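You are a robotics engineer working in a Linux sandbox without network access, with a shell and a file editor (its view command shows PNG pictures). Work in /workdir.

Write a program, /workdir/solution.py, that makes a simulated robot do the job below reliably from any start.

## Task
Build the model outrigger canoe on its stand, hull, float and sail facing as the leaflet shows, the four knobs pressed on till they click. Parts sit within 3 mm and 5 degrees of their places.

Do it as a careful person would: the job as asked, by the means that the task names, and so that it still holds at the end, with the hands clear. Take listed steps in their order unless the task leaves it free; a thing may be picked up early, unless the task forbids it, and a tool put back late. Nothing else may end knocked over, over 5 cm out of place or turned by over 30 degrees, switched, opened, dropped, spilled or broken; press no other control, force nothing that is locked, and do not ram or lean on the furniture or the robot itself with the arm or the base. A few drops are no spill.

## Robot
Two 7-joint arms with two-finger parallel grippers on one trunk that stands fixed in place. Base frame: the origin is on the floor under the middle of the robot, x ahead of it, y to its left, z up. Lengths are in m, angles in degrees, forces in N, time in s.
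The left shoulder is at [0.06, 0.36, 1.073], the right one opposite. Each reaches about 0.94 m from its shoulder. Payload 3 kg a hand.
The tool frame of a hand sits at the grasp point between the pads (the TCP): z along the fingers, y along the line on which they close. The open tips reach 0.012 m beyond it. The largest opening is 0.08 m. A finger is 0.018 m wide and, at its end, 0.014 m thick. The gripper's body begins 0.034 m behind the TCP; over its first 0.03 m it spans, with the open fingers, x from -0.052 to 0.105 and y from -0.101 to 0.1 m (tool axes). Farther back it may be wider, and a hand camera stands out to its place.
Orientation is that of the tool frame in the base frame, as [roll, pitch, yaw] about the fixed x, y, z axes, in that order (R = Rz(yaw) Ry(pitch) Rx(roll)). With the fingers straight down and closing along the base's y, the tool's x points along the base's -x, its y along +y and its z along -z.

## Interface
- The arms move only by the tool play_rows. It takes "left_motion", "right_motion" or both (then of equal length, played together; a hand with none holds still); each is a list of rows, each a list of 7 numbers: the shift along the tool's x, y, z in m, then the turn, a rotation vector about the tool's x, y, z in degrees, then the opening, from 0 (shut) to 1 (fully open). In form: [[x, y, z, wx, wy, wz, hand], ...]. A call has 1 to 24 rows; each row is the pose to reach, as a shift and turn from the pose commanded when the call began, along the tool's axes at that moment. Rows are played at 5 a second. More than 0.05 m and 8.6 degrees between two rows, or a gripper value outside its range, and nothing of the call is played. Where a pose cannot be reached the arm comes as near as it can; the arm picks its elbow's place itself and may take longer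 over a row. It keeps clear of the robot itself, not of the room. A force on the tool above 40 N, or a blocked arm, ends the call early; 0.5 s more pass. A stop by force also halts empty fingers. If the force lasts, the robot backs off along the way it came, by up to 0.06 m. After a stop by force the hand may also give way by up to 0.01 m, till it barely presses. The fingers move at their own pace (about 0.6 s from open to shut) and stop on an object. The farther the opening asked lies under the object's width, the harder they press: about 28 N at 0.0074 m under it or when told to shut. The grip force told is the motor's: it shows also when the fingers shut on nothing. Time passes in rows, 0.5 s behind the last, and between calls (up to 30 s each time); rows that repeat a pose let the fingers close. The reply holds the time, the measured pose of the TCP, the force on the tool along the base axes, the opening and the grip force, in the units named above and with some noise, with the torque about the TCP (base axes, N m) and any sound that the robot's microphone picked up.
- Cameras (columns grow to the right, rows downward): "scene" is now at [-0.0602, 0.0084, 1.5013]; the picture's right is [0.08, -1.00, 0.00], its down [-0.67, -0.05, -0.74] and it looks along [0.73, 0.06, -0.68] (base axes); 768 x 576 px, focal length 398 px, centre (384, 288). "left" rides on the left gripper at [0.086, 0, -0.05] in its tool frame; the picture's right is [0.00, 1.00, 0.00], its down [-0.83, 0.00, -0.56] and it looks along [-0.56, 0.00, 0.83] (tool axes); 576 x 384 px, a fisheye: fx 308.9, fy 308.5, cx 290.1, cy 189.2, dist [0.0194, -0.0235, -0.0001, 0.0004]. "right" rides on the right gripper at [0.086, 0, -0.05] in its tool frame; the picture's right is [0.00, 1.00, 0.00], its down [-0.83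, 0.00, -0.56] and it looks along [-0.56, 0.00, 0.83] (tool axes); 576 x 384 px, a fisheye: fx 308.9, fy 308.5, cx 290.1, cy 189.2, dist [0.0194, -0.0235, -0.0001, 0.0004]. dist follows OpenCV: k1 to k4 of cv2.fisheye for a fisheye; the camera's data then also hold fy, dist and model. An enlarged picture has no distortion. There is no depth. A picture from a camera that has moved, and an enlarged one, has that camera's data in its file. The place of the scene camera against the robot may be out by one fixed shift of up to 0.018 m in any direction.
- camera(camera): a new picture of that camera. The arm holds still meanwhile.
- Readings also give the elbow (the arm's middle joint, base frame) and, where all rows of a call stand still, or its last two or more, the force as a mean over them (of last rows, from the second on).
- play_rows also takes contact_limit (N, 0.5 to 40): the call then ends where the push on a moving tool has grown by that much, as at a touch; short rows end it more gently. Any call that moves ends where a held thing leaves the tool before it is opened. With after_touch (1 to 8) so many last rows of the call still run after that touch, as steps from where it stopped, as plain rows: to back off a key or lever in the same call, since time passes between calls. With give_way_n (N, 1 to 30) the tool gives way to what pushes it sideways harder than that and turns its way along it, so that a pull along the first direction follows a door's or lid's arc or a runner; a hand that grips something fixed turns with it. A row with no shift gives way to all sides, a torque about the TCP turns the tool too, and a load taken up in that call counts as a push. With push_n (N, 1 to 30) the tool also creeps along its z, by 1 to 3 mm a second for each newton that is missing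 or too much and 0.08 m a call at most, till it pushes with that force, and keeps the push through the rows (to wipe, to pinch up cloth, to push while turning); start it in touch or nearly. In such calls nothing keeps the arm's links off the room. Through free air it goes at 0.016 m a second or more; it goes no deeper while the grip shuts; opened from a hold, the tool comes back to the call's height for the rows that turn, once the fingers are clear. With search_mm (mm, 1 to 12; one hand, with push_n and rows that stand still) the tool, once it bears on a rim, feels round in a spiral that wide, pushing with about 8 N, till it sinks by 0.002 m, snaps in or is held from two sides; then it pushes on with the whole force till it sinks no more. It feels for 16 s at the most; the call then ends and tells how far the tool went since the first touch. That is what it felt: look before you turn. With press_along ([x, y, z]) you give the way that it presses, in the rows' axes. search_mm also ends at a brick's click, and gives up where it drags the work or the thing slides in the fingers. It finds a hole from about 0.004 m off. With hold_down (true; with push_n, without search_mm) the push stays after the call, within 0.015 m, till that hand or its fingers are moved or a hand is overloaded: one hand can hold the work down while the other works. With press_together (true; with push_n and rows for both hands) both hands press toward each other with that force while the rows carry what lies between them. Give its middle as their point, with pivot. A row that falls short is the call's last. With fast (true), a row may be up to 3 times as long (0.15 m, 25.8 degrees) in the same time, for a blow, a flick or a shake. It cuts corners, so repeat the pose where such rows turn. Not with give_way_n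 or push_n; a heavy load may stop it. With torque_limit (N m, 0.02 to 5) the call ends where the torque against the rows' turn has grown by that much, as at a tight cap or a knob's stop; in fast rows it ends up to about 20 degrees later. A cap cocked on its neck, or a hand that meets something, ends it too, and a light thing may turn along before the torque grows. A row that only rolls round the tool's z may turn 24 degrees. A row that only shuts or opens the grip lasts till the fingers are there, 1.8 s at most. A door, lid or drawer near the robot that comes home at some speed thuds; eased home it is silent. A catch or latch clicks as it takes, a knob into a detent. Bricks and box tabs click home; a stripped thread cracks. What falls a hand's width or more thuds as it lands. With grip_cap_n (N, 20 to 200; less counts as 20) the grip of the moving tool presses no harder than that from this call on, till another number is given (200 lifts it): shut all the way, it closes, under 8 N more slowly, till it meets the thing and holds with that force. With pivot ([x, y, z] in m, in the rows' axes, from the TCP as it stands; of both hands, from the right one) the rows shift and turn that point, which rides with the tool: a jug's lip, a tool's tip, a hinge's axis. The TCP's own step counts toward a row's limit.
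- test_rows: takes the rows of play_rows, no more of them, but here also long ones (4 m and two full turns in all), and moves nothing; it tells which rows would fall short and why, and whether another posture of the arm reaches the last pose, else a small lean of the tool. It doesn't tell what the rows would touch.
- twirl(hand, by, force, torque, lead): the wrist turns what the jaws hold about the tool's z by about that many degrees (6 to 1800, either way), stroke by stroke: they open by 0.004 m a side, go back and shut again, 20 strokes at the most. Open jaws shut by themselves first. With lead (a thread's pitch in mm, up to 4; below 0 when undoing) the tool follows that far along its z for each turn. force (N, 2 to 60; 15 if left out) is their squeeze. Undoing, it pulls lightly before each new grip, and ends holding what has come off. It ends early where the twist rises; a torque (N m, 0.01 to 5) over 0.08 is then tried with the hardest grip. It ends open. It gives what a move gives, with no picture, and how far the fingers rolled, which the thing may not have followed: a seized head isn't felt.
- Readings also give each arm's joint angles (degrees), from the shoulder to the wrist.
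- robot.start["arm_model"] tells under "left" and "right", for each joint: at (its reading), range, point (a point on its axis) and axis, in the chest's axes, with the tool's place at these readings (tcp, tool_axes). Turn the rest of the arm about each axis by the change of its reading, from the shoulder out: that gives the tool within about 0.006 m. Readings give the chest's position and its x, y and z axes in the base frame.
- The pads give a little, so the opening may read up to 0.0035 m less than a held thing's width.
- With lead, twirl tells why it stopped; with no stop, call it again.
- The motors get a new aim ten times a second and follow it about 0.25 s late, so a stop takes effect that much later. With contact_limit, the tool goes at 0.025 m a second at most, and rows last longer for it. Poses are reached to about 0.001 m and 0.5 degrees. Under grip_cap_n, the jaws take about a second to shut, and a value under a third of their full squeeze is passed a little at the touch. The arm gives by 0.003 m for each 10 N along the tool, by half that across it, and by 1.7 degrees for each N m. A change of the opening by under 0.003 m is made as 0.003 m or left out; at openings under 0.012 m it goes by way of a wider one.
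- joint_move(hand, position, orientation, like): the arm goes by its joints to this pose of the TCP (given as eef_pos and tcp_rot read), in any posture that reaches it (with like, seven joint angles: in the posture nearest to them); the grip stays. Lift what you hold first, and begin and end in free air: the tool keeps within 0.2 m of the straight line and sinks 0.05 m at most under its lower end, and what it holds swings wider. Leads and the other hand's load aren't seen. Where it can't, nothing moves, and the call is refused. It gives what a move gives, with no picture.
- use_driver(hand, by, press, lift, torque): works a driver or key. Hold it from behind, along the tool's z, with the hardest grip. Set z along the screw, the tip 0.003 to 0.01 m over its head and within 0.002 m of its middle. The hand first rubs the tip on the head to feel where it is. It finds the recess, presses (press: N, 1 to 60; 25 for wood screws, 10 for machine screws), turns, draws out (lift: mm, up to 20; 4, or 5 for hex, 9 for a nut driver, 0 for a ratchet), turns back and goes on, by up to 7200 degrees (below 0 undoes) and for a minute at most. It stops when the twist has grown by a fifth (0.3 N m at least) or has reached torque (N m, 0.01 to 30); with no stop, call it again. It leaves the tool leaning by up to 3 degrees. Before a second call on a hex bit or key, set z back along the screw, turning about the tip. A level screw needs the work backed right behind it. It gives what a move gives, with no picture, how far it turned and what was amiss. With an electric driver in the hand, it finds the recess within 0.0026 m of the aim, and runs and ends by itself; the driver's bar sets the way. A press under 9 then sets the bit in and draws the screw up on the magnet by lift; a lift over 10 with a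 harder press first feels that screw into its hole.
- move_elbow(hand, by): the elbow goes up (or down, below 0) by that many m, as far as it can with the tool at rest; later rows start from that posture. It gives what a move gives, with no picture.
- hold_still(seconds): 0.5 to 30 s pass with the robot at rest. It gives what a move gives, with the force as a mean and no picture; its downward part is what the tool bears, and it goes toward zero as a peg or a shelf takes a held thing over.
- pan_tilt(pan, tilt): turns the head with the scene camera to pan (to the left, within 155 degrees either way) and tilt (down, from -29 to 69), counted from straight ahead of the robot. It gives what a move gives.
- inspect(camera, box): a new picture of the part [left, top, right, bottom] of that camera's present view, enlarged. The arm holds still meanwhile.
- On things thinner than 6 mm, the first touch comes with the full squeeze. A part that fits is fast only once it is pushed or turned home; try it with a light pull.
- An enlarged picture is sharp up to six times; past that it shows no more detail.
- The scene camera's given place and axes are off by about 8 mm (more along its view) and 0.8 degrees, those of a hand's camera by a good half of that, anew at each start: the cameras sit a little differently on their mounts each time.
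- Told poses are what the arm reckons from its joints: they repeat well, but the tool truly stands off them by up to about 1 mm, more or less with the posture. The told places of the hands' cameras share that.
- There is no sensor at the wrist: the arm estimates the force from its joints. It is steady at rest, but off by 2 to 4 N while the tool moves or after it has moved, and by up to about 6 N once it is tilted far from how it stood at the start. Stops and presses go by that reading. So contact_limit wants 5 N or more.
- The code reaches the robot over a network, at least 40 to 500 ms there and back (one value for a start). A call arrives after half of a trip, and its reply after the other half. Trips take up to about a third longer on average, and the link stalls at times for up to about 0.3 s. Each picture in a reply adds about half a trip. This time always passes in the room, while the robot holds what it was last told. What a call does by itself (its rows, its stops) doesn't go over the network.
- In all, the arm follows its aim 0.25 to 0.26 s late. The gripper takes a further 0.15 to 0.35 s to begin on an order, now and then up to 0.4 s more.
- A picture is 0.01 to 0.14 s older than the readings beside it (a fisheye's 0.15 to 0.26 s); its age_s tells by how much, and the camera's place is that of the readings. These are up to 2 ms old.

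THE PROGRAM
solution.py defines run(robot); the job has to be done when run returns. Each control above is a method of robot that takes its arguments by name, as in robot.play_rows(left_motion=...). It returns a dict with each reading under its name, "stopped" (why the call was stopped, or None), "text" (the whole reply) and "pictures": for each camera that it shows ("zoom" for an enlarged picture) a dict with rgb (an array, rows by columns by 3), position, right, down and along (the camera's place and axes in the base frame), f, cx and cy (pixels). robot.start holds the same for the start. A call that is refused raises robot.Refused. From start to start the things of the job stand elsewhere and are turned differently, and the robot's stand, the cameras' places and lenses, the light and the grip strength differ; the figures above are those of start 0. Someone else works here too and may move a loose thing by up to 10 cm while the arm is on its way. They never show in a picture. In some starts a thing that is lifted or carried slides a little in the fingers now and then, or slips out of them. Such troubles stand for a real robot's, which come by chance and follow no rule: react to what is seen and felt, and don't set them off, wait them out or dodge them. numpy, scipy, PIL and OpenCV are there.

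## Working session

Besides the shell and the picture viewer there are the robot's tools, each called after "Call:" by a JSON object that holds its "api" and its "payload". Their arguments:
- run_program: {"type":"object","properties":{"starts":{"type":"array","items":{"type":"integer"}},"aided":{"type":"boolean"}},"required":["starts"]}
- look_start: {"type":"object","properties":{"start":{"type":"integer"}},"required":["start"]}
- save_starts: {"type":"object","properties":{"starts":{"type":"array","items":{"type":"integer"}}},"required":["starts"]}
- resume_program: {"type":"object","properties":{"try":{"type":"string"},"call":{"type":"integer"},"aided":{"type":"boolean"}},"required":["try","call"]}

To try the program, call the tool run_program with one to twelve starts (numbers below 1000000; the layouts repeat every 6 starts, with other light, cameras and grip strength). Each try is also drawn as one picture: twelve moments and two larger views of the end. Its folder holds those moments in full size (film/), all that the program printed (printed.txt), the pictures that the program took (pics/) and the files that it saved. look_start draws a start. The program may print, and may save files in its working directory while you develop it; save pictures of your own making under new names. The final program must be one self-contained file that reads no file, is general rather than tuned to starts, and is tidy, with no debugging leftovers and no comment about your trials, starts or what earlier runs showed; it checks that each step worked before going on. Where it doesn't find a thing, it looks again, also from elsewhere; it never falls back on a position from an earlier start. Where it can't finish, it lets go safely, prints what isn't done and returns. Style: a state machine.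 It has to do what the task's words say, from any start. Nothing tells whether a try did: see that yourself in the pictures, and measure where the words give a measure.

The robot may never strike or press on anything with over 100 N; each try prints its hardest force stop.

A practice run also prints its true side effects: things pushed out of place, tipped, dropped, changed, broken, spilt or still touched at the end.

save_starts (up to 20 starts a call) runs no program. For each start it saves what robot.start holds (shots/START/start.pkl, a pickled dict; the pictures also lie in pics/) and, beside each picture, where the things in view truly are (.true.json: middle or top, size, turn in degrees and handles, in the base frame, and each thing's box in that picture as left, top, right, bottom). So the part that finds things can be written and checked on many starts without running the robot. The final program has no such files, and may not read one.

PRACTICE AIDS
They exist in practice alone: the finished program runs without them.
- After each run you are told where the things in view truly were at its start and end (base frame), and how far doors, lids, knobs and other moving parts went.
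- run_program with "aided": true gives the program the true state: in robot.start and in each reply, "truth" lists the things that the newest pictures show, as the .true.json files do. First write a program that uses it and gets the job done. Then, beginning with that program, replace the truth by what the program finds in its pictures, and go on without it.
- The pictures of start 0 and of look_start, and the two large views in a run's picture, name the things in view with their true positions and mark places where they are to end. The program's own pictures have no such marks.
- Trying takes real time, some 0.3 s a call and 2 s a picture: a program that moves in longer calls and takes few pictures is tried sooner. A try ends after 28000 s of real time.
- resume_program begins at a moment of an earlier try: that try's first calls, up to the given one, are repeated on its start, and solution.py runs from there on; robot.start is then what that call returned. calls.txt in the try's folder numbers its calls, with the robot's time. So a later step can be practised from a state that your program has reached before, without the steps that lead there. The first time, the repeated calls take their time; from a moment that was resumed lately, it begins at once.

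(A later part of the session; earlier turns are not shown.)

```bash
cd /workdir; sed -n 420,980p solution.py
```

```text
               teal=[(-0.22, 0.1, 0.1), (-0.7, 0.03, 0.2), (-2.0, 0.05, 0.3)])
ALIKE = dict(tan=('tan', 'brown', 'yellow'), brown=('brown', 'tan', 'red'), yellow=('yellow', 'tan'), red=('red',),
             teal=('teal',))


class View:
    """An undistorted picture and the pose of its camera (x right, y down, z along)."""

    def __init__(self, picture, pose, covers=(), balance=0j):
        self.rgb, self.f, self.pose, self.covers = picture['rgb'], picture['f'], pose, list(covers)
        self.balance = balance
        self.centre = np.array([picture['cx'], picture['cy']]) - 0.5
        self.size = np.array(self.rgb.shape[1::-1])
        soft = np.sqrt(cv2.GaussianBlur(self.rgb.astype(np.float32), (0, 0), 0.9) + 4)
        self.features = soft @ np.array([[0.5, 1.2, 0.6], [0.5, -1.2, 0.6], [0.5, 0, -1.2]], np.float32)
        self._gradients = [cv2.Sobel(self.features, cv2.CV_32F, *axis) / 8 for axis in ((1, 0), (0, 1))]
        self.grain = 0.03 + 3 * np.median(np.linalg.norm(self._gradients[0][::4, ::4], axis=2))
        self._edges = {}

    def project(self, points):
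        local = (points - self.pose[:3, 3]) @ self.pose[:3, :3]
        return self.centre + self.f * local[..., :2] / np.maximum(local[..., 2:], 1e-3)

    def scale(self, point):
        """Pixels per metre at this point."""
        return self.f / max((point - self.pose[:3, 3]) @ self.pose[:3, 2], 0.03)

    def onto_height(self, pixels, z):
        local = (np.atleast_2d(pixels) - self.centre) / self.f
        rays = np.c_[local, np.ones(len(local))] @ self.pose[:3, :3].T
        return self.pose[:3, 3] + rays * (z - self.pose[2, 3]) / np.minimum(rays[:, 2:], -1e-3)

    def inside(self, pixels, margin=3):
        return np.all((pixels > margin) & (pixels < self.size - 1 - margin), -1)

    def at(self, pixels):
        """Row and column of the nearest pixels."""
        whole = np.clip(np.rint(pixels), 0, self.size - 1).astype(np.intp)
        return whole[..., 1], whole[..., 0]

    def hidden(self, points, scene, owner=None, solids=None):
        """Which points lie behind one of the (shape, pose) pairs; solids belong to the pair owner."""
        eye, none = self.pose[:3, 3], np.full(len(points), -1)
        hidden = np.zeros(len(points), bool)
        rays = unit(points - eye)
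        for pair in scene + self.covers:
            shape, back = pair[0], inverse(pair[1])
            off_ray = np.linalg.norm(np.cross(rays, carry(pair[1], shape.middle) - eye), axis=1)
            index = np.flatnonzero((off_ray < shape.radius) & ~hidden)
            if len(index):
                own = solids if pair is owner else none
                hidden[index] = shape.hides(carry(back, eye), carry(back, points[index]), own[index])
        return hidden

    def silhouette(self, scene, colours=COLOURS):
        mask = np.zeros(self.rgb.shape[:2], np.uint8)
        for shape, pose in scene:
            for corners in (corners for corners, colour, _ in shape.blocks if colour in colours):
                pixels = np.clip(self.project(carry(pose, corners)), -1e4, 1e4)
                cv2.fillConvexPoly(mask, cv2.convexHull(np.rint(pixels).astype(np.int32)), 1)
        return mask

    def tints(self):
        """Each pixel's tint as a complex number; a red that is burnt out counts a little more."""
        red, green, blue = np.log(cv2.GaussianBlur(self.rgb.astype(np.float32), (0, 0), 0.7) + 6).transpose(2, 0, 1)
        burnt = np.clip((red - np.log(235)) * 1.5, 0, 1) * np.clip((green - blue) * 4, 0, 1)
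        return (red - green + burnt) + 1j * (green - blue)

    def tint_at(self, points):
        """The middle tint of those points that the view shows."""
        pixels = self.project(points)
        tints = self.tints()[self.at(pixels[self.inside(pixels)])]
        return np.median(tints.real) + 1j * np.median(tints.imag)

    @cached_property
    def colours(self):
        """A mask for each colour."""
        tints, masks = self.tints() - np.complex64(self.balance), {}
        for name, curve in COLOURS.items():
            masks[name] = np.zeros(tints.shape, bool)
            for (x0, y0, width0), (x1, y1, width1) in zip(curve, curve[1:]):
                start, way = complex(x0, y0), complex(x1 - x0, y1 - y0)
                share = np.clip(((tints - start) / way).real, 0, 1)
                masks[name] |= np.abs(tints - start - share * way) < width0 + share * (width1 - width0)
        return masks

    def edges(self, blur):
        """Per direction across an edge: how near each pixel is to such an edge (0 to 1)."""
        if 0 not in self._edges:
            gx, gy = self._gradients
            xx, xy, yy = (np.einsum('ijk,ijk->ij', a, b) for a, b in ((gx, gx), (gx, gy), (gy, gy)))
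            power, across = xx + yy, np.arctan2(2 * xy, xx - yy) / 2
            grid = np.indices(power.shape, np.float32)[::-1].transpose(1, 2, 0)
            step = np.dstack([np.cos(across), np.sin(across)])
            sides = [cv2.remap(power, grid + side * step, None, cv2.INTER_LINEAR) for side in (-1, 1)]
            clear = (power >= np.maximum(*sides)) * power / (power + np.float32(2 * self.grain) ** 2)
            self._edges[0] = [clear * np.cos(across - np.float32(i * np.pi / DIRECTIONS)) ** 16
                              for i in range(DIRECTIONS)]
        if blur not in self._edges:
            self._edges[blur] = np.stack([np.tanh(cv2.GaussianBlur(layer, (0, 0), blur) * np.float32(3 * blur))
                                          for layer in self._edges[0]])
        return self._edges[blur]


class Outline:
    """Points on those edges of one shape that a view shows."""

    def __init__(self, view, shape, pose, scene, spacing=5):
        self.view, self.pose = view, pose
        lines = shape.lines
        eye = carry(inverse(pose), view.pose[:3, 3])
        toward = unit(eye - (lines[:, 0:3] + lines[:, 3:6]) / 2)
        left, right = (np.sum(lines[:, i:i + 3] * toward, 1) for i in (6, 9))
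        shown = (left * right < 0) | ((lines[:, 12] > 0) & (np.maximum(left, right) > 0.1))
        ends = view.project(carry(pose, lines[:, :6].reshape(-1, 2, 3)))
        length = np.linalg.norm(ends[:, 1] - ends[:, 0], axis=1)
        counts = np.where(shown & (length > 0.7) & (length < 6000), np.maximum(1, length // spacing), 0).astype(int)
        line = np.repeat(np.arange(len(lines)), counts)
        share = (np.arange(len(line)) - np.repeat(np.cumsum(counts) - counts, counts) + 0.5) / counts[line]
        local = lines[line, 0:3] + share[:, None] * (lines[line, 3:6] - lines[line, 0:3])
        points = carry(pose, local)
        keep = view.inside(view.project(points))
        own = (shape, pose)
        keep[keep] = ~view.hidden(points[keep], scene + [own], own, lines[line[keep], 13])
        self.line, self.share, self.local, self.points = line[keep], share[keep], local[keep], points[keep]
        self.weight = np.minimum(1, length / np.maximum(counts, 1) / spacing)[self.line]
        self.pixels = view.project(self.points)
        self.along = unit(ends[self.line, 1] - ends[self.line, 0])
        self.normal = self.along[:, ::-1] * [1, -1]

    def __len__(self):
        return len(self.line)

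    def scores(self, pixels, blur):
        """How well each set of pixels, taken for these points, lies on edges of the right direction."""
        angle = np.arctan2(self.normal[:, 1], self.normal[:, 0])
        direction = np.rint(angle / np.pi * DIRECTIONS).astype(int) % DIRECTIONS
        return self.view.edges(blur)[(direction, *self.view.at(pixels))] @ self.weight / (self.weight.sum() + 1e-9)

    def peaks(self, reach):
        """Per point and step across its edge: the offset of a contrast peak there, and how clear it is."""
        steps = np.arange(-reach - 2, reach + 2.25, 0.5)
        across = self.pixels[:, None] + steps[None, :, None] * self.normal[:, None]
        profile = 0
        for slide in (-2, 0, 2):
            grid = (across + slide * (self.along * self.weight[:, None])[:, None]).astype(np.float32)
            profile = profile + cv2.remap(self.view.features, grid, None, cv2.INTER_LINEAR,
                                          borderMode=cv2.BORDER_REPLICATE)
        contrast = np.linalg.norm(profile[:, 4:] - profile[:, :-4], axis=2) / 6
        before, here, after = contrast[:, :-2], contrast[:, 1:-1], contrast[:, 2:]
        peak = (here > before) & (here >= after)
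        fine = 0.25 * (after - before) / np.maximum(2 * here - before - after, 1e-6)
        return steps[3:-3] + np.clip(fine, -0.25, 0.25), peak * here ** 2 / (here ** 2 + self.view.grain ** 2)

    def slopes(self):
        """How a nudge of the pose moves each point across its edge, in pixels."""
        view = self.view
        local = (self.points - view.pose[:3, 3]) @ view.pose[:3, :3]
        depth = local[:, 2:]
        by_shift = np.c_[self.normal, -np.sum(self.normal * local[:, :2], 1, keepdims=True) / depth]
        by_shift = (view.f * by_shift / depth) @ view.pose[:3, :3].T
        return np.c_[by_shift, np.cross(self.points - self.pose[:3, 3], by_shift)]


@dataclass
class Fit:
    """Quality is the share of the outline that lies on edges; proof is that share of the points that fix the pose."""
    pose: np.ndarray
    quality: float = 0.0
    proof: float = 0.0
    points: float = 0.0
    colour: float = 0.0
    surprise: float = 0.0

    @property
    def merit(self):
        return 0.6 * self.quality + 0.4 * self.proof + 0.3 * self.colour - 0.005 * self.surprise


def spread_of(mm, degrees, axes=np.eye(3), lever=np.zeros(3)):
    """Covariance of a nudge, from deviations along and about the axes; the turn's centre lies at -lever."""
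    mix = np.kron(np.eye(2), axes)
    mix[:3, 3:] = np.cross(axes.T, lever).T
    return mix @ np.diag(np.r_[np.ones(3) * mm * MM, np.ones(3) * degrees * DEG] ** 2) @ mix.T


def sift(view, shape, pose, spread, scene, count=3):
    """The few most promising poses within the spread, by ever finer random trials."""
    outline = Outline(view, shape, pose, scene, 4)
    if len(outline) > 250:
        outline = Outline(view, shape, pose, scene, len(outline) / 50)
    if len(outline) < 6:
        return [pose]
    random, root = np.random.default_rng(0), np.linalg.cholesky(spread + 1e-14 * np.eye(6))
    stride = np.percentile(np.linalg.norm(outline.slopes() @ root, axis=1), 80)
    arms, kept = outline.points - pose[:3, 3], np.zeros((1, 6))
    for share, trials in ((1.2, 4000), (0.3, 250), (0.1, 120)):
        draws = (kept[:, None] + share * random.normal(size=(len(kept), trials, 6))).reshape(-1, 6)
        draws = np.r_[kept, draws]
        steps = draws @ root.T
        turned = arms @ Rotation.from_rotvec(steps[:, 3:]).as_matrix().transpose(0, 2, 1)
        blur = float(np.clip(2 ** np.rint(np.log2(share * stride / 5 + 1e-3)), 1, 8))
        scores = outline.scores(view.project(turned + (pose[:3, 3] + steps[:, :3])[:, None]), blur)
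        scores = scores - 0.002 * np.sum(draws ** 2, 1)
        moves, best = steps @ outline.slopes().T, []
        while len(best) < (8 if share > 0.1 else count) and scores.max() > -1:
            best.append(scores.argmax())
            scores[np.abs(moves - moves[best[-1]]).mean(1) < 1.5 * blur] = -1
        kept = draws[best]
    return [nudged(pose, step) for step in kept @ root.T]


def refine(sightings, pose, expected, spread, scene):
    """Least squares on the edges that (view, shape) pairs show of one pose, which is expected within the spread."""
    known = np.linalg.inv(spread)
    for widths in ((3.0, 2.5, 2.0, 1.6), (1.6, 1.3, 1.0, 1.0)):
        outlines = [Outline(view, shape, pose, scene) for view, shape in sightings]
        outlines = [outline for outline in outlines if len(outline)]
        if sum(map(len, outlines)) < 6:
            return Fit(expected)
        offsets, clear = (np.concatenate(part) for part in zip(*(outline.peaks(9) for outline in outlines)))
        slopes = np.concatenate([outline.slopes() for outline in outlines])
        weight = np.concatenate([outline.weight for outline in outlines])
        company = np.concatenate([np.bincount(outline.line)[outline.line] for outline in outlines])
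        rounding = 0.12 * MM * np.linalg.norm(slopes[:, :3], axis=1)
        noise = 0.5 + (company + 3) * rounding ** 2
        off, step = difference(pose, expected), np.zeros(6)
        for width in widths:
            misses = (offsets - (slopes @ step)[:, None]) / np.hypot(width, 1.5 * rounding)[:, None]
            pull = clear * np.exp(-0.5 * misses ** 2)
            total = pull.sum(1)
            trust = weight * total / (total + 0.15) / noise
            target = np.sum(pull * offsets, 1) / (total + 1e-9)
            stiffness = slopes.T @ (slopes * trust[:, None]) + known
            step = np.linalg.solve(stiffness, slopes.T @ (trust * target) - known @ off)
        pose = nudged(pose, step)
    weighted = slopes * (weight / noise)[:, None]
    leverage = np.sum(slopes @ np.linalg.inv(slopes.T @ weighted + known) * weighted, 1)
    off, match = difference(pose, expected), pull.max(1)
    return Fit(pose, quality=match @ weight / weight.sum(), proof=match @ leverage / leverage.sum(),
               points=weight.sum(), surprise=off @ known @ off)


def locate(view, shape, expected, spread, scene):
    """The best fit of a shape that is expected at a pose, within the spread."""
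    fits = [refine([(view, shape)], pose, expected, spread, scene)
            for pose in [expected] + sift(view, shape, expected, spread, scene)]
    for fit in fits:
        fit.colour = colour_match(view, shape, fit.pose, scene)
    return max(fits, key=lambda fit: fit.merit)


def colour_votes(view, colour, blind):
    """Per pixel: for (1) or against (below 0) a thing of this colour; a pixel that is blind has no say."""
    votes = np.where(view.colours[colour], 1, np.where(view.colours['table'], -1, -0.3)).astype(np.float32)
    votes[blind] = votes[[0, -1]] = votes[:, [0, -1]] = 0
    return votes


def colour_match(view, shape, pose, scene):
    """The mean vote on those parts of the shape that are in sight; less where few of them are."""
    votes = []
    for colour, points in shape.paint:
        points = carry(pose, points)
        pixels = view.project(points)
        seen = view.inside(pixels) & ~view.hidden(points, scene)
        votes += list(colour_votes(view, colour, [])[view.at(pixels[seen])])
    return float(np.sum(votes)) / max(len(votes), 35)


# ---------------------------------------------------------------- the arms

FINGERS_DOWN = np.diag([-1.0, 1.0, -1.0])
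FULL_OPENING = 0.08
BALL = 0.068  # radius of the balls that stand for the arm's links
NEAR_FLIP = 10 * DEG  # a wrist that is straighter than this may flip over
# Plans keep the elbow from stretching, the wrist from flipping over, and each hand's y off the other arm's base.
EASY_RANGES = [(-360, 360)] * 3 + [(28, 360), (-109, 109), (-360, 360), (-360, 360)]
LANES = dict(left=(-0.2, np.inf), right=(-np.inf, 0.34))


class Trouble(Exception):
    """Something didn't go as planned; the state machine decides what follows."""


class Bumped(Trouble):
    """An arm was stopped on its way."""


class Refusal(Trouble):
    """The robot refused a call."""


class Blocked(Trouble):
    """There is no free way to a pose."""


class Dropped(Trouble):
    """A load has left the fingers."""


class Lost(Trouble):
    """A thing isn't seen where it is expected."""


def tool_pose(position, yaw=0.0, tilt=0.0):
    """Fingers down. At yaw 0 the camera is on the robot's side and looks ahead; a tilt lifts the camera."""
    return frame(position, turn('z', yaw) @ FINGERS_DOWN @ turn('y', tilt))


def heading(poses):
    """The turn of a tool about the vertical, in radians."""
    upright = poses[..., :3, :3] @ FINGERS_DOWN
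    return np.arctan2(upright[..., 1, 0] - upright[..., 0, 1], upright[..., 0, 0] + upright[..., 1, 1])


class Arm:
    """Kinematics of one arm, for many postures at once."""

    def __init__(self, start, side):
        model, chest = start['arm_model'][side], frame(start['chest position'], np.array(start['chest axes']).T)
        self.home, self.limits = np.radians(model['at']), np.radians(model['range'])
        self.limits, self.lane = np.clip(self.limits, *np.radians(EASY_RANGES).T[..., None]), LANES[side]
        self.points, self.axes = carry(chest, model['point']), unit(np.array(model['axis']) @ chest[:3, :3].T)
        self.tool = chest @ frame(model['tcp'], Rotation.from_matrix(np.array(model['tool_axes']).T).as_matrix())

    def forward(self, joints):
        """Tool poses, and a point on each joint's axis with its direction."""
        poses, points, axes = np.tile(np.eye(4), (len(joints), 1, 1)), [], []
        for point, axis, angles in zip(self.points, self.axes, (joints - self.home).T):
            points.append(poses[:, :3, :3] @ point + poses[:, :3, 3])
            axes.append(poses[:, :3, :3] @ axis)
            poses[:, :3, :3] = poses[:, :3, :3] @ Rotation.from_rotvec(np.outer(angles, axis)).as_matrix()
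            poses[:, :3, 3] = points[-1] - poses[:, :3, :3] @ point
        return poses @ self.tool, np.stack(points, 1), np.stack(axes, 1)

    def bearing(self, poses):
        reach = poses[..., :2, 3] - self.points[0, :2]
        return np.arctan2(reach[..., 1], reach[..., 0])

    def twist(self, poses):
        """The turn of the tool against the arm's plane, within the range of the last joint."""
        offset = heading(self.tool) - self.bearing(self.tool)
        middle = offset + np.sign(self.axes[6, 2]) * (self.limits[6].mean() - self.home[6])
        return middle + (heading(poses) - self.bearing(poses) - middle + np.pi) % (2 * np.pi) - np.pi

    def solve(self, poses):
        """Joint angles with the elbow up, and whether they reach the poses, off their limits and off the other arm."""
        joints = np.tile([0, 0.3, 0, 1.7, 0, self.home[5], 0.0], (len(poses), 1))
        joints[:, 0] = self.bearing(poses) * np.sign(self.axes[0, 2])
        joints[:, 6] = self.home[6] + np.sign(self.axes[6, 2]) * (self.twist(poses) - self.twist(self.tool))
        for _ in range(25):
            reached, points, axes = self.forward(joints)
            error = np.c_[poses[:, :3, 3] - reached[:, :3, 3],
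                          0.3 * rotvec(poses[:, :3, :3] @ reached[:, :3, :3].transpose(0, 2, 1))]
            slopes = np.concatenate([np.cross(axes, reached[:, None, :3, 3] - points), 0.3 * axes], 2)
            slopes[:, 2] = 0
            step = slopes @ np.linalg.solve(slopes.transpose(0, 2, 1) @ slopes + 1e-4 * np.eye(6), error[..., None])
            step = step[..., 0] / np.maximum(1, np.abs(step).max(1) / 0.4)
            joints = np.clip(joints + step, self.limits[:, 0] + 4 * DEG, self.limits[:, 1] - 4 * DEG)
        in_lane = (self.lane[0] < poses[:, 1, 3]) & (poses[:, 1, 3] < self.lane[1])
        return joints, in_lane & (np.linalg.norm(error, axis=1) < 0.3 * MM)

    def balls(self, joints):
        """Centres of balls that stand for the elbow, the forearm and the wrist."""
        tools, points, axes = self.forward(joints)
        elbow, wrist = points[:, 3], points[:, 5]
        balls = [elbow + share * (wrist - elbow) for share in (0, 0.2, 0.4, 0.6, 0.8)]
        balls += [wrist + side * 0.06 * axes[:, 5] for side in (-1, 0, 1)]
        return np.stack(balls + [tools[:, :3, 3] - back * tools[:, :3, 2] for back in (0.16, 0.23)], 1)

    def line(self, start, end, stride=0.03):
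        """Poses on the straight way to the end, turning the way round that the wrist allows."""
        yaws = [self.twist(pose) + self.bearing(pose) for pose in (start, end)]
        leans = [frame(pose[:3, 3], turn('z', -yaw / DEG) @ pose[:3, :3]) for pose, yaw in zip((start, end), yaws)]
        distance, angle = apart(*leans)
        count = int(max(distance / stride, (angle + abs(yaws[1] - yaws[0]) / DEG) / 7.5)) + 1
        poses = []
        for share in np.arange(1, count + 1) / count:
            lean = between(*leans, share)
            poses.append(frame(lean[:3, 3], turn('z', np.interp(share, (0, 1), yaws) / DEG) @ lean[:3, :3]))
        return poses


class Hand:
    """One arm with its gripper and camera."""

    def __init__(self, robot, side, readings):
        self.robot, self.side, self.readings = robot, side, readings
        self.arm, self.mount, self.trust = Arm(robot.start, side), CAMERA_MOUNT, 0.4
        self.lens, self.balance = robot.start['pictures'][side], 0j
        self.opening, self.load = min(self.width, FULL_OPENING), None

    @property
    def pose(self):
        rotation = Rotation.from_euler('xyz', self.readings[self.side + '_tcp_rot'], degrees=True)
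        return frame(self.readings[self.side + '_eef_pos'], rotation.as_matrix())

    @property
    def width(self):
        return self.readings[self.side + '_grip_width']

    @property
    def joints(self):
        return np.radians(self.readings[self.side + '_joint angles'])

    @property
    def force(self):
        return np.array(self.readings[self.side + '_ft_force'])

    def call(self, name, **arguments):
        try:
            reply = getattr(self.robot, name)(**arguments)
        except self.robot.Refused as refusal:
            raise Refusal(f'{name} was refused: {refusal}')
        self.readings.update(reply)
        if self.load:
            self.load.thing.pose = self.pose @ self.load.in_tool
            if self.load.is_gone(self.width):
                raise Dropped(f'the {self.load.thing.kind} left the {self.side} hand')
        return reply

    def play(self, poses, **options):
        """One call of rows through the poses; it returns the reply."""
        back = inverse(self.pose)
        rows = [[*map(float, difference(back @ pose, np.eye(4)) * [1, 1, 1, 1 / DEG, 1 / DEG, 1 / DEG]),
                 float(self.opening / FULL_OPENING)] for pose in poses]
        return self.call('play_rows', **{self.side + '_motion': rows}, **options)

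    def move(self, *waypoints, stride=0.03, roomy=False):
        """Go through the waypoints in free air; where the arm is stopped, it goes back a little.

        The way is cut into short calls, so that the elbow can be put right between them where there is room.
        """
        poses = [self.pose]
        for waypoint in waypoints:
            if not np.allclose(waypoint, poses[-1]):
                poses += self.arm.line(poses[-1], waypoint, stride)
        while len(poses) > 1:
            swung = [pose[:3, 2] @ poses[0][:3, 2] < np.cos(13 * DEG) or apart(pose, poses[0])[1] > 42
                     for pose in poses[:int(min(0.25 / stride, 20))]]
            last = min((swung + [True]).index(True), len(poses) - 1)
            lead_in = self.arm.line(self.pose, poses[1], stride + 2 * MM)[:-1][:2]
            stopped = self.play(lead_in + poses[1:last + 1])['stopped']
            if stopped or apart(self.pose, poses[last])[0] > 0.012:
                reached = np.argmin([np.abs(pose - self.pose).sum() for pose in poses[:last + 1]])
                self.play(self.arm.line(self.pose, poses[max(reached - 3, 0)], stride)[:6])
                raise Bumped(f'the {self.side} arm was stopped: {stopped or "it fell short"}')
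            if roomy and abs(self.joints[2]) > 15 * DEG:
                self.straighten()
            poses = poses[last:]

    def swing(self, pose, like):
        """Go to the pose by the joints, in about this posture."""
        orientation = Rotation.from_matrix(pose[:3, :3]).as_euler('xyz', degrees=True)
        with suppress(Refusal):
            self.call('joint_move', hand=self.side, position=pose[:3, 3].tolist(), orientation=orientation.tolist(),
                      like=np.degrees(like).tolist())

    def straighten(self):
        """Long moves let the elbow stray sideways. This puts it back on top, by steps, for the tool dips in each."""
        pose, steps = self.pose, int(abs(self.joints[2]) / (19 * DEG)) + 1
        joints, reached = self.arm.solve(pose[None])
        for like in np.linspace(self.joints, joints[0], steps + 1)[1:] if reached[0] else []:
            self.swing(pose, like)

    def sink(self, drop):
        """Go straight down by small rows; it returns by how much the tool falls short."""
        target = raised(self.pose, -drop)
        if self.play(self.arm.line(self.pose, target, 2 * MM))['stopped']:
            raise Bumped(f'the {self.side} hand met something hard')
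        return self.pose[2, 3] - target[2, 3]

    def touch_down(self, drop):
        """Go straight down, but no farther than to a touch."""
        self.play(self.arm.line(self.pose, raised(self.pose, -drop), 2 * MM), contact_limit=8)

    def hop(self, shift):
        """Shift by a little hop, for the arm is most exact at the end of a move straight down."""
        target = shifted(self.pose, shift)
        self.play([raised(target, rise * MM) for rise in (4, 6, 6, 4, 2, 0)])

    def press(self, limit):
        """Press down by steps till a click is heard or the force has reached the limit, then ease off.

        The arm bows outward under load, so each step also steers the fingertips back over the spot.
        """
        spot, rest, pushed, clicked = self.pose[:2, 3], self.force[2], np.zeros(3), False
        while not clicked and self.force[2] - min(rest, 0) < limit and pushed[2] > -0.035:
            step = np.r_[0.8 * (spot - self.pose[:2, 3]), -2 * MM]
            reply = self.play([shifted(self.pose, step)])
            pushed += step
            clicked = any(sound in reply['text'] for sound in ('snap', 'click'))
            if reply['stopped']:
                return clicked
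        self.play([shifted(self.pose, -pushed * share) for share in (0.2, 0.4, 0.6, 0.8, 1)])
        return clicked

    def grip(self, opening):
        self.opening = float(np.clip(opening, 0, FULL_OPENING))
        self.play([self.pose] * 2)

    def look(self, points, margin=0.08, detail=3):
        """An enlarged picture of the hand's camera that takes in the points, with at most so many pixels a mm."""
        self.call('hold_still', seconds=0.5)
        local = carry(inverse(self.pose @ self.mount), points)
        slopes = np.clip(local[:, :2] / np.maximum(local[:, 2:], 0.01), (-1.0, -1.3), (1.0, 0.75))
        middle = np.clip((slopes.min(0) + slopes.max(0)) / 2, -0.6, 0.6)
        half = max(np.abs(slopes - middle).max() + margin, 0.16)
        ends = middle + [[-half, 0], [half, 0]]
        radius = np.linalg.norm(ends, axis=1, keepdims=True) + 1e-9
        centre = self.lens['cx'], self.lens['cy']
        (left, v0), (right, v1) = centre + self.lens['f'] * ends * np.arctan(radius) / radius
        rows, columns = self.lens['rgb'].shape[:2]
        row = np.clip((v0 + v1) / 2, 10, rows - 10)
        box = [max(left, 0), row - 10, min(right, columns), row + 10]
        picture = self.call('inspect', camera=self.side, box=[int(round(edge)) for edge in box])['pictures']['zoom']
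        shrink = min(1, detail / MM * max(np.median(local[:, 2]), 0.08) / picture['f'])
        size = np.rint(np.array(picture['rgb'].shape[1::-1]) * shrink).astype(int)
        picture = dict({key: picture[key] * size[0] / picture['rgb'].shape[1] for key in ('f', 'cx', 'cy')},
                       rgb=cv2.resize(picture['rgb'], tuple(size), interpolation=cv2.INTER_AREA))
        return View(picture, self.pose @ self.mount, [(gripper_cover(self.width), self.pose)], self.balance)

    def calibrate(self):
        """Find how the camera sits on its mount, from the edges of the fingers at two openings."""
        sightings, spread = [], spread_of(4, 0.35, lever=-CAMERA_MOUNT[:3, 3])
        for opening in (FULL_OPENING, 0.02):
            self.grip(opening)
            shape = finger_edges(self.width)
            view = self.look(carry(self.pose, shape.lines[:, :3]), margin=0.15, detail=20)
            view.pose, view.covers = CAMERA_MOUNT, []
            sightings.append((view, shape))
        fits = [refine(sightings, locate(*sighting, np.eye(4), spread, []).pose, np.eye(4), spread, [])
                for sighting in sightings]
        fit = max(fits, key=lambda fit: fit.quality)
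        if fit.quality > self.trust:
            self.mount, self.trust = inverse(fit.pose) @ CAMERA_MOUNT, fit.quality


# -------------------------------------------- the leaflet, the room and plans

@dataclass(eq=False)
class Step:
    """A part's place on its base, and how far it slides into that place."""
    name: str
    kind: str
    base: str
    place: tuple
    depth: float

    @property
    def joint(self):
        """The point of the part that has to meet its place first."""
        return np.array([-26 * MM * (self.kind == 'cover'), 0, 0])

    def goal(self, bases, twist=0.0):
        x, y, z, yaw = self.place
        pose = bases[self.base] @ flat(x * MM, y * MM, z * MM, yaw)
        if self.kind == 'boom':
            near, far = (carry(bases[kind], np.array([x, 0, z]) * MM) for kind in ('float', 'hull'))
            along = unit(far - near)
```

```bash
cd /workdir; sed -n 980,1490p solution.py
```

```text
            along = unit(far - near)
            across = unit(np.cross(pose[:3, 2], along))
            pose = frame((near + far) / 2, np.c_[along, across, np.cross(along, across)])
        return pose @ flat(0, 0, 0, twist)


ENDS = (('bow', 1), ('stern', -1))
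STEPS = [Step('hull', 'hull', 'stand', (0, HULL_Y, CRADLE, 0), 6 * MM),
         Step('float', 'float', 'stand', (0, FLOAT_Y, CRADLE, 0), 6 * MM),
         *(Step(f'{end} cover', 'cover', 'hull', (side * (PEG_X + 26), 0, DECK, 90 - 90 * side), 11 * MM)
           for end, side in ENDS),
         *(Step(f'{end} seat', 'seat', 'hull', (side * SEAT_X, 0, DECK - 10.5, 0), 10.5 * MM) for end, side in ENDS),
         *(Step(f'{end} boom', 'boom', 'hull', (side * PIN_X, -48, DECK, 90), 18 * MM) for end, side in ENDS),
         *(Step(f'{end} knob of the {base}', 'knob', base, (side * PIN_X, 0, DECK + 10, 0), 8 * MM)
           for base in ('hull', 'float') for end, side in ENDS),
         Step('sail', 'sail', 'hull', (STEP_X, 0, DECK - 25, 0), 25 * MM)]
KIT = dict(stand=1, hull=1, leaflet=1, holder=1, sail=1, float=1, cover=2, seat=2, boom=2, knob=4)
TWISTS = dict(seat=(0, 180), boom=(0, 180), knob=range(0, 360, 30))

# Where the tool point goes in a part's frame (mm), the tool's yaw there, the width it grips and how poor that is.
GRIPS = dict(
    stand=[((0, FLOAT_Y, 31), yaw, 33, 0) for yaw in (0, 180)],
    hull=[((x, 0, 38), yaw, 48, abs(x) / 10) for x in (0, -15, 15) for yaw in (0, 180)],
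    float=[((x, 0, 21.5), yaw, 24, abs(x) / 30) for x in (0, -15, 15, 28, -78, -88) for yaw in (0, 180)],
    cover=[((40, 0, 34), 0, 8, 0), ((40, 0, 34), 180, 8, 4), ((-39, 0, 13.5), 0, 41, 3), ((-39, 0, 13.5), 180, 41, 3)],
    seat=[((0, 0, 24), yaw, 48, 0) for yaw in (0, 180)] + [((0, 0, 20), yaw, 22, 2) for yaw in (90, 270)],
    boom=[((x, 0, 13.5), yaw, 14, abs(x) / 25) for x in (-70, *range(-60, 61, 12), 70) for yaw in (0, 180)],
    knob=[((0, 0, 13.5), yaw, 16, 0) for yaw in range(0, 360, 30)],
    sail=[((0, 0, 212), yaw, 12, 0) for yaw in range(0, 360, 30)])
TILTS = (0, 8, -8, 16, -16, 24, -24, 32, 40)

# Where a part that lies anyhow can be pinched (mm), the fingers' line of closing, the width and how poor that is.
X, Y, Z = np.eye(3)
PINCHES = dict(
    hull=[((x, 0, 39), Y, 48, abs(x) / 15) for x in (0, -15, 15, -30, 30)]
    + [((x, 0, 57), X, 20, 2) for x in (-PEG_X, PEG_X)],
    float=[((x, 0, 19), Y, 24, abs(x) / 40) for x in (0, -25, 25, -78, 78)]
    + [((x, 0, 19), turn('x', roll) @ Y, 23, 2) for x in (-78, 78) for roll in range(20, 180, 20)]
    + [((x, 0, z), X, width, cost) for x in (-PIN_X, PIN_X)
       for z, width, cost in ((42, 12, 0), (47, 12, 1), (58, 6, 3))],
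    cover=[((40, 0, 32), Y, 8, 0), ((-39, 0, 6), Y, 41, 0), ((40, 0, 32), turn('y', 15) @ X, 13.5, 1),
           ((-42, 0, 6), Z, 11.4, 1), ((-4, -11, 6), Z, 11.4, 1), ((-4, 11, 6), Z, 11.4, 1), ((22, 0, 6), Y, 22, 3)],
    seat=[((0, 0, 14.5), Y, 48, 0), ((0, 0, 4), Y, 30.5, 1), ((0, 0, 9), Z, 18.3, 0)]
    + [((0, y, 14.5), X, 22, 0) for y in (0, -15, 15)],
    boom=[((x, 0, 5), line, width, abs(x) / 40) for x in range(-60, 61, 20) for line, width in ((Y, 14), (Z, 9.7))],
    knob=[((0, 0, 6), turn('z', yaw) @ X, 16, 0) for yaw in range(0, 180, 15)] + [((0, 0, 7.5), Z, 15, 1)],
    sail=[((0, 0, 40), turn('z', yaw) @ X, 12, 0) for yaw in range(0, 180, 20)])
LEANS = np.array([frame(rotation=Rotation.from_rotvec((x, y, 0), degrees=True).as_matrix())
                  for x, y in itertools.product(range(-180, 181, 10), repeat=2) if np.hypot(x, y) <= 180])


def spare_to_grip(kind):
    return (20 if kind == 'sail' else 12) * MM


def spare_to_release(kind):
    return (20 if kind == 'sail' else 7) * MM


def grip_in_part(point, yaw, tilt):
    """A tilted tool keeps the fingertips' lowest corner as high as an upright one does."""
    pose = tool_pose(np.array(point) * MM, yaw, tilt)
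    rise = 12 * (np.cos(tilt * DEG) - 1) + 9 * abs(np.sin(tilt * DEG))
    return shifted(pose, np.r_[-6 * pose[:2, 2], rise] * MM)


def grips_on(thing):
    """The grips on a thing, by number: (tool pose in the thing's frame, width, how poor it is)."""
    if not thing.astray:
        return {number: (grip_in_part(point, yaw, tilt), width * MM, cost + abs(tilt) / 10)
                for number, ((point, yaw, width, cost), tilt) in enumerate(itertools.product(GRIPS[thing.kind], TILTS))}
    grips, up, floor = {}, thing.pose[2, :3], thing.corners[:, 2].min() + 0.5 * MM
    ways = itertools.product(PINCHES[thing.kind], (-1, 1), range(0, 360, 8), (0, 3 * MM, 6 * MM))
    for number, ((point, line, width, cost), side, tilt, rise) in enumerate(ways):
        across = unit(np.cross(line, (1, 2, 3)))
        along = across * np.cos(tilt * DEG) + np.cross(line, across) * np.sin(tilt * DEG)
        if abs(line @ up) > 0.5 or along @ up > -0.6:
            continue
        grip = frame((point - 4 * along) * MM, np.c_[np.cross(side * line, along), side * line, along])
        rise += max(0, floor - gripper_bottom((thing.pose @ grip)[None], width * MM + spare_to_grip(thing.kind))[0])
        if rise < 10 * MM and -rise * along @ up < 7 * MM:
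            grip = shifted(grip, rise * up)
            cost += 4 * abs(line @ up) + (1 + along @ up) + rise / (6 * MM)
            if thing.kind != 'sail':
                cost += ways_down(thing, inverse(grip), width * MM)[0][0]
            grips[number] = grip, width * MM, cost
    return grips


def ways_down(thing, in_tool, width):
    """(cost, pose) to let a load go in, so that it tips upright onto the origin: the less it has to fall, the better.

    The sail can't stand by itself, so it is laid flat. A seat tips well over its long side only. A cover rolls onto
    its side unless it tips off its wide end, with no finger under it.
    """
    poses, corners = LEANS[LEANS[:, 2, :3] @ in_tool[2, :3] < -0.17].copy(), thing.shape.extremes
    tools, ups = poses @ inverse(in_tool), poses[:, 2, :3]
    gripper = gripper_bottom(tools, width + spare_to_release(thing.kind)) - 0.3 * MM
    pivots = corners[(ups @ corners.T).argmin(1)]
    turned = np.einsum('nij,nj->ni', poses[:, :3, :3], pivots)
    fall = np.maximum(0, turned[:, 2] - gripper)
    poses[:, :3, 3] = np.c_[pivots[:, :2], fall] - turned
    costs = np.abs(np.arccos(ups[:, 2].clip(-1, 1)) / DEG - 90 * (thing.kind == 'sail')) / 10 + fall / (5 * MM)
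    if thing.kind in ('cover', 'seat', 'sail'):
        costs += 20 * np.abs(ups[:, 0 if thing.kind == 'sail' else 1])
    if thing.kind == 'cover':
        costs += 20 * (np.maximum(0, -ups[:, 0]) + np.maximum(0, np.abs(tools[:, 2, 1]) - 0.35))
    return [(costs[index], poses[index]) for index in np.argsort(costs)[:8]]


def gripper_bottom(poses, opening):
    """Per tool pose: the height of the gripper's lowest point, less the room to leave there."""
    boxes = gripper_boxes(opening)
    return ((corners_of(boxes) @ poses[:, 2, :3].T).min(1) - boxes[:, 6:]).min(0) + poses[:, 2, 3]


def corners_of(boxes):
    return np.stack([boxes[:, index] for index in itertools.product((0, 3), (1, 4), (2, 5))], 1)


def gripper_boxes(opening):
    """Rows of (low corner, high corner, room to leave) in the tool frame."""
    gap = opening / MM / 2
    boxes = [(-25, -102, -46, 25, 102, -34, 3), (-32, -102, -100, 32, 102, -45, 3), (-53, -19, -90, -25, 19, -43, 3),
             (68, -17, -80, 106, 17, -39, 3), (25, -17, -100, 70, 17, -52, 3), (-48, -48, -160, 48, 48, -100, 5)]
    finger = (9, 0, 14.5, -6, 12, 0.7), (10.5, 8, 22, -15, -6, 1), (12, 3, 27, -34, -15, 2)
    for side, (x, near, far, low, high, room) in itertools.product((-1, 1), finger):
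        y = sorted((side * (gap + near), side * (gap + far)))
        boxes.append((-x, y[0], low, x, y[1], high, room))
    return np.array(boxes) * MM


@dataclass(eq=False)
class Thing:
    """A thing is built in once it has a step; it is astray when it doesn't stand upright on the table."""
    kind: str
    pose: np.ndarray
    step: Step = None
    astray: bool = False

    @property
    def shape(self):
        return SHAPES[self.kind]

    @property
    def middle(self):
        return carry(self.pose, self.shape.middle)

    @property
    def corners(self):
        return carry(self.pose, self.shape.corners)

    @property
    def cloud(self):
        return carry(self.pose, self.shape.cloud)


def cloud_of(things):
    return np.concatenate([np.zeros((0, 3))] + [thing.cloud for thing in things])


def canoe(stand, steps):
    """The stand at this pose with what these steps build on it."""
    bases = dict(stand=stand)
    for step in STEPS[:2]:
        bases[step.kind] = step.goal(bases)
    return [Thing('stand', stand)] + [Thing(step.kind, step.goal(bases), step) for step in steps]


@dataclass
class Load:
    thing: Thing
    in_tool: np.ndarray
    width: float
    pinched: bool

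    def is_gone(self, width):
        return width < 2 * MM or width < 0.6 * self.width

    @property
    def droop(self):
        """How far it may tip down on the way, where its weight hangs to one side of the fingers."""
        lever = abs(carry(self.in_tool, self.thing.shape.middle)[0])
        return 0.0 if self.thing.kind == 'sail' else min(lever, 0.035)


@dataclass
class Plan:
    """Which hand takes a thing how, and which of the offered goals it serves."""
    hand: Hand
    grip: np.ndarray
    width: float
    goal: int
    cost: float
    tool: np.ndarray

    def is_like(self, hand, tool, width):
        """Whether that is about the same grip, so that the hand can go straight from the one to the other."""
        distance, angle = apart(tool, self.tool)
        return hand is self.hand and width == self.width and distance < 14 * MM and angle < 17


class Clearance:
    """The room that the table, the wall and some points leave for one hand at one opening, with or without a load."""

    def __init__(self, room, hand, opening, points, load=None):
        self.room, self.arm, self.boxes, self.points, self.load = room, hand.arm, gripper_boxes(opening), points, load

    def gaps(self, poses, boxes, points):
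        """Per pose and box: its distance from the nearest obstacle, less the room to leave."""
        corners, gaps = corners_of(boxes), []
        for pose in poses:
            placed = carry(pose, corners)
            low, high = placed.min((0, 1)) - 0.02, placed.max((0, 1)) + 0.02
            local = carry(inverse(pose), points[np.all((points > low) & (points < high), 1)])[:, None]
            outside = np.maximum(np.maximum(boxes[:, :3] - local, local - boxes[:, 3:6]), 0)
            to_points = np.sqrt(np.einsum('pbi,pbi->pb', outside, outside).min(0, initial=0.02 ** 2))
            to_room = np.minimum(placed[..., 2].min(1) - self.room.height, low[1] - self.room.right)
            gaps.append(np.minimum(to_points, to_room) - boxes[:, 6])
        return np.array(gaps)

    def arm_fits(self, poses):
        joints, reached = self.arm.solve(np.array(poses))
        balls = self.arm.balls(joints)
        _, right, bottom = balls.min((0, 1)) - BALL
        if not reached.all() or bottom < self.room.height or right < self.room.right + 0.015:
            return False
        tall = cKDTree(np.r_[self.points[self.points[:, 2] > bottom], [(9, 9, 9)]])
        return tall.query(balls, distance_upper_bound=0.1)[0].min() > BALL

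    def approach(self, pose, height):
        """What it costs to come straight down on this pose; None where the arm can't."""
        poses = [raised(pose, rise) for rise in np.linspace(0, height, 4)]
        gaps = self.gaps(poses, self.boxes, self.points)
        if gaps.min() < 0 or not self.arm_fits(poses):
            return None
        return 2 * max(0, 1 - gaps[:, :6].min() / (8 * MM))

    def is_free(self, way, margin):
        poses = way[:1] + [pose for a, b in zip(way, way[1:]) for pose in self.arm.line(a, b, 0.02)]
        if self.gaps(poses, self.boxes, self.points).min() < margin:
            return False
        if self.load and margin > 0:
            box = np.r_[self.load.thing.shape.low, self.load.thing.shape.high, 0][None]
            points = np.r_[self.points, cloud_of(self.room.built()) + UP * self.load.droop]
            if self.gaps(np.array(poses) @ self.load.in_tool, box, points).min() < margin:
                return False
        return self.arm_fits(poses[1:])

    def exits(self, end):
        """Pairs of poses by which the hand gets into the open: straight up, then perhaps back or upright."""
        for rise in (0, 0.02, 0.04, 0.065, 0.095, 0.14, 0.2, 0.27):
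            top = raised(end, rise)
            if rise and not self.is_free([raised(end, 0.01), top], -2 * MM):
                return
            onward = [top] + [shifted(top, (-pull, 0, pull / 2)) for pull in (0.08, 0.2) if top[0, 3] - pull > 0.4]
            if top[2, 2] > -0.95:
                onward.append(tool_pose(top[:3, 3] + UP * 0.08, heading(top) / DEG))
            yield from ([top, pose] for pose in onward if self.is_free([top, pose], 0.008))

    def access(self, pose, height):
        """Like approach, but the hand also has to get from there to above the loose parts."""
        cost, exits = self.approach(pose, height), self.exits(raised(pose, height))
        return cost if cost is not None and any(way[1][2, 3] > self.room.height + 0.12 for way in exits) else None


class Room:
    """The table with the things on it, and the room that they leave for the arms."""

    def __init__(self):
        self.things = []
        self.height, self.front, self.right, self.left = 0.74, None, -np.inf, None

    def all(self, kind):
        return [thing for thing in self.things if thing.kind == kind]

    def the(self, kind):
        if not self.all(kind):
            raise Lost(f'the {kind} is not in sight')
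        return self.all(kind)[0]

    def missing(self):
        return [kind for kind, count in KIT.items() if len(self.all(kind)) < count]

    def forget(self, thing):
        """A thing that isn't where it was has to be found anew, unless others are built on it."""
        bases = ['stand'] + [other.step.base for other in self.things if other.step]
        if thing in self.things and thing.kind not in bases:
            self.things.remove(thing)

    def to_do(self):
        return [step for step in STEPS if all(thing.step is not step for thing in self.things)]

    def others(self, *things):
        return [thing for thing in self.things if thing not in things]

    def built(self):
        return [thing for thing in self.things if thing.step or thing.kind == 'stand']

    def loose(self):
        """The parts that are still to be fitted."""
        return [thing for thing in self.others(*self.built()) if thing.kind in GRIPS]

    def scene(self, *but):
        return [(thing.shape, thing.pose) for thing in self.others(*but)]

    def sail_stands(self):
        """The poses in which the sail can stand: in its holder and, when its turn has come, in the hull."""
        poses = [holder.pose @ flat(0, 0, 7.5 * MM, yaw) for holder in self.all('holder') for yaw in (0, 90, 180, 270)]
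        return poses + [step.goal(dict(hull=self.the('hull').pose)) for step in self.to_do()[:1] if step.kind == 'sail']

    def obstacles(self, *but):
        """Points to keep off. A sail that is lost from sight may still stand somewhere, and it is tall."""
        unseen = [] if self.all('sail') else [Thing('sail', pose) for pose in self.sail_stands()]
        return cloud_of(self.others(*but) + unseen)

    def settle(self, thing):
        """A thing that seems to lie about on the table top lies right on it."""
        gap = thing.corners[:, 2].min() - self.height
        if gap < 3.5 * MM:
            thing.pose = raised(thing.pose, -gap)
            if lean_of(thing.pose) < 3 and thing.kind != 'sail':
                thing.pose, thing.astray = level(thing.pose, self.height), False

    def shift(self, thing, pose):
        """Give a thing a new pose; what is built on it goes along."""
        change = pose @ inverse(thing.pose)
        for other in self.others(thing):
            if other.step and (other.step.base == thing.kind or thing.kind == 'stand'):
                other.pose = change @ other.pose
        thing.pose = pose

    def riders(self):
        """The stand and all that would slide along with it."""
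        back = inverse(self.the('stand').pose)
        return self.built() + [thing for thing in self.loose()
                               if np.all(np.abs(carry(back, thing.middle)[:2]) < SHAPES['stand'].high[:2])]

    def slid(self, place, *but):
        """The riders as they would stand with the stand at this place."""
        change = place @ inverse(self.the('stand').pose)
        return [Thing(thing.kind, change @ thing.pose) for thing in self.riders() if thing not in but]

    def can_slide(self, place):
        """Whether the stand gets to this place without running into anything."""
        stand, points = self.the('stand').pose, cKDTree(np.r_[cloud_of(self.others(*self.riders())), [(9, 9, 9)]])
        gaps = [points.query(cloud_of(self.slid(between(stand, place, share))), distance_upper_bound=0.02)[0].min()
                for share in np.linspace(0, 1, 2 + int(apart(stand, place)[0] / 0.012))]
        return min(gaps) > min(gaps[0] - MM, 7 * MM)

    def is_clear(self, thing, *but):
        """Whether the thing has room where it is."""
        return cKDTree(thing.cloud).query(cloud_of(self.others(*but)), distance_upper_bound=0.03)[0].min() > 0.012

    def overlaps(self, thing):
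        """Whether a good share of the thing would be inside another one."""
        points = carry(thing.pose, thing.shape.paint[0][1])
        return any(shape.contains(carry(inverse(pose), points)).mean() > 0.25 for shape, pose in self.scene(thing))

    def plan(self, hands, thing, goals, depth=0.0, around=None, around_goal=None, keep=None):
        """The best way to take a thing to one of the goals (None: just to take it); keep is a plan to prefer."""
        around = self.others(thing) if around is None else around
        here, there = cloud_of(around + [thing]), cloud_of(around if around_goal is None else around_goal)
        grips, options = grips_on(thing), []
        numbers, tools = np.array(list(grips)), np.array([grip[0] for grip in grips.values()])
        for hand in hands if grips else []:
            picks, can_pick = hand.arm.solve(thing.pose @ tools)
            usable = np.flatnonzero(can_pick)
            kept = {index: bool(keep) and keep.is_like(hand, thing.pose @ grips[index][0], grips[index][1])
                    for index in numbers[usable]}
            for number, goal in enumerate(goals if len(usable) else []):
                places, can_place = hand.arm.solve((thing.pose if goal is None else goal) @ tools[usable])
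                ends = np.stack([picks[usable], places])
                strain = (np.abs(ends[..., 6]) / 4 + 2 * (ends[..., 5] < NEAR_FLIP)).sum(0) + (places[:, 3] < 45 * DEG)
                for index, extra in zip(numbers[usable[can_place]], strain[can_place]):
                    options.append((grips[index][2] + extra - 20 * kept[index], hand, index, number))
        best, taking = None, {}
        for cost, hand, index, number in sorted(options, key=lambda option: option[0]):
            if best and cost >= best.cost:
                break
            grip, width, _ = grips[index]
            if (hand, index) not in taking:
                clearance = Clearance(self, hand, width + spare_to_grip(thing.kind), here)
                taking[hand, index] = clearance.access(thing.pose @ grip, 0.045)
            extras = [taking[hand, index]]
            if extras[0] is not None and goals[number] is not None:
                clearance = Clearance(self, hand, width + spare_to_release(thing.kind), there)
                extras.append(clearance.access(goals[number] @ grip, depth + 0.03))
            if None not in extras and (best is None or cost + sum(extras) < best.cost):
                best = Plan(hand, grip, width, number, cost + sum(extras), thing.pose @ grip)
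        return best

    def free_places(self, thing, around, rest=np.eye(4)):
        """Poses for a thing on the bare table, with room to tip upright, in easy reach and near by; the best first."""
        points = cloud_of(around)
        low, tall = (cKDTree(np.r_[points[points[:, 2] > self.height + z, :2], [(9, 9)]]) for z in (-1, 0.045))
        grid = itertools.product(np.arange(self.front + 0.05, 0.8, 0.025),
                                 np.arange(self.right + 0.14, self.left - 0.1, 0.025), range(0, 360, 45))
        poses = np.array([flat(x, y, self.height, yaw) for x, y, yaw in grid])
        marks = np.r_[thing.shape.cloud, carry(rest, thing.shape.cloud)][::1 + len(thing.shape.cloud) // 40]
        marks = carry_each(poses, marks)[..., :2]
        gap, headroom = (tree.query(marks, distance_upper_bound=cap)[0].min(1).clip(0, cap)
                         for tree, cap in ((low, 0.045), (tall, 0.11)))
        scores = gap + 0.3 * headroom - 0.1 * np.linalg.norm(poses[:, :2, 3] - thing.pose[:2, 3], axis=1)
        scores -= 0.1 * np.abs(poses[:, 0, 3] - 0.66) + 0.005 * np.abs(poses[:, 0, 0] * poses[:, 1, 0])
        scores -= 0.2 * thing.astray * np.maximum(0, self.right + 0.28 - poses[:, 1, 3])
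        inside = np.all((marks > (self.front + 0.02, self.right + 0.06)) & (marks < (1, self.left - 0.04)), (1, 2))
        usable = np.flatnonzero((gap > 0.015) & inside)
        return poses[usable[np.argsort(-scores[usable])]] @ rest

    def places_for_load(self, hand, places):
        """Those of the places to which the hand can take its load, one by one; those hard on the wrist come last."""
        if not len(places):
            return
        thing, in_tool = hand.load.thing, hand.load.in_tool
        clearance = Clearance(self, hand, hand.width + spare_to_release(thing.kind), cloud_of(self.others(thing)))
        joints, reached = hand.arm.solve(places @ inverse(in_tool))
        for place in places[reached][np.argsort(joints[reached, 5] < NEAR_FLIP, kind='stable')][:250]:
            if clearance.approach(raised(place, MM) @ inverse(in_tool), 0.04) is not None:
                yield place

    def lookouts(self, hand, point, radius):
        """Tool poses from which the hand's camera sees a point closely from several sides."""
        clearance, poses = Clearance(self, hand, FULL_OPENING, self.obstacles()), []
        for yaw in np.array([-120, -40, 40, 120]) + hand.arm.bearing(frame(point)) / DEG:
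            options = (tool_pose(point, yaw, tilt) @ frame((-0.03, 0, -back - 0.6 * radius))
                       for back in (0.08, 0.13, 0.2) for tilt in (-10, 10, -30, 30))
            poses += itertools.islice((pose for pose in options if clearance.approach(pose, 0.02) == 0), 1)
        return poses

    def way_out(self, hand):
        """The least shift along the table that takes the load from under what hangs over it."""
        cloud, points = hand.load.thing.cloud, cloud_of(self.others(hand.load.thing))
        plan_view, solid = cKDTree(cloud[:, :2]), cKDTree(points)
        clearance = Clearance(self, hand, hand.width, points)
        for length, yaw in [(0, 0), *itertools.product((0.015, 0.03, 0.05, 0.08), range(0, 360, 30))]:
            shift = turn('z', yaw) @ (length, 0, length and 2 * MM)
            offsets, nearest = plan_view.query((points - shift)[:, :2], distance_upper_bound=4 * MM)
            if np.any(points[offsets < 1, 2] > cloud[nearest[offsets < 1], 2] + 8 * MM):
                continue
            gaps = [solid.query(cloud + share * shift, distance_upper_bound=0.01)[0].min()
                    for share in (0, 0.3, 0.6, 1)]
            if not length or (min(gaps) > min(gaps[0] - MM, 3 * MM)
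                              and clearance.is_free([hand.pose, shifted(hand.pose, shift)], -2 * MM)):
                return shift
        return np.zeros(3)

    def way_off(self, hand):
        """The shift by which the hand leaves its load: up, or backwards where a finger lies under it."""
        thing, back = hand.load.thing, -0.035 * hand.pose[:3, 2]
        if abs(hand.pose[2, 1]) > 0.2:
            clearance = Clearance(self, hand, hand.width + spare_to_release(thing.kind), cloud_of(self.others(thing)))
            if clearance.is_free([hand.pose, shifted(hand.pose, back)], -2 * MM):
                return back
        return UP * 0.04

    def cruising_height(self, hand, target):
        """The hand passes over loose parts even where they have been moved; a load stays as low as that allows."""
        if not hand.load:
            return self.height + 0.14
        thing, ahead = hand.load.thing, (target - hand.pose)[:2, 3]
        tops = [other.corners[:, 2].max() for other in self.loose()
                if other.kind != 'sail' and (other.middle - thing.middle)[:2] @ ahead > 0]
        return max(tops, default=self.height) + 0.012 + hand.pose[2, 3] - thing.corners[:, 2].min()

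    def toll(self, way, load):
        """The length of a way; for a load, what runs over the canoe's narrow gaps or the table's edge counts more."""
        point = carry(load.in_tool, load.thing.shape.middle) if load else np.zeros(3)
        corners = np.array([carry(pose, point) for pose in way])
        lengths = np.linalg.norm(np.diff(corners, axis=0), axis=1)
        if load is None or load.thing.kind == 'hull':
            return lengths.sum()
        points = np.linspace(corners[:-1], corners[1:], 30)
        along, across, _ = carry(inverse(self.the('stand').pose), points).T
        risk = np.select([(np.abs(along) < 0.13) & (across < 0.06), points.T[0] < self.front + 0.05,
                          (np.abs(along) < 0.15) & (across < 0.09)], [10, 10, 3])
        return lengths @ (1 + risk.mean(1))

    def detour(self, clearance, start, end):
        """Waypoints that lower the toll on the way across; or none."""
        grid = itertools.product(clearance.arm.line(start, end)[::-2], np.arange(self.front + 0.05, 0.82, 0.02),
                                 (start[2, 3], end[2, 3]))
        vias = np.array([frame((x, pose[1, 3], z), pose[:3, :3]) for pose, x, z in grid])
        ways = [way for via in vias[clearance.arm.solve(vias)[1]]
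                for way in ([via], [shifted(start, (via - start)[:3, 3] * (1, 0, 1)), via])]
        direct, *tolls = (self.toll([start, *way, end], clearance.load) for way in [[]] + ways)
        ways = [ways[index] for index in np.argsort(tolls)[:50] if tolls[index] < direct - 0.1]
        return next((way for way in ways if clearance.is_free([start, *way, end], 0.012)), [])

    def route(self, hand, target):
        """Waypoints to the target: up, across where there is room, and down; None if there is no such way."""
        load, height = hand.load, self.cruising_height(hand, target)
        clearance = Clearance(self, hand, max(hand.width, hand.opening), self.obstacles(load and load.thing), load)

        def cost(way):
            low, across = sum(max(0, height - pose[2, 3]) for pose in way[1:3]), self.toll(way[1:3], None)
            return self.toll([hand.pose] + way[:2], load) + across * (1 + 15 * low) + self.toll(way[2:], load)

        pairs = itertools.product(clearance.exits(hand.pose), clearance.exits(target))
        ways = sorted((out + back[::-1] + [target] for out, back in pairs), key=cost)
        ways = ways[:60] + ways[60::7]
        way = next((way for margin in (0.015, 0.008) for way in ways if clearance.is_free(way[1:3], margin)), None)
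        for option in [ways[0], way] if way and load else []:
            vias = self.detour(clearance, *option[1:3])
            if vias:
                return option[:2] + vias + option[2:]
        return way


# ------------------------------------------------------------ finding things
```

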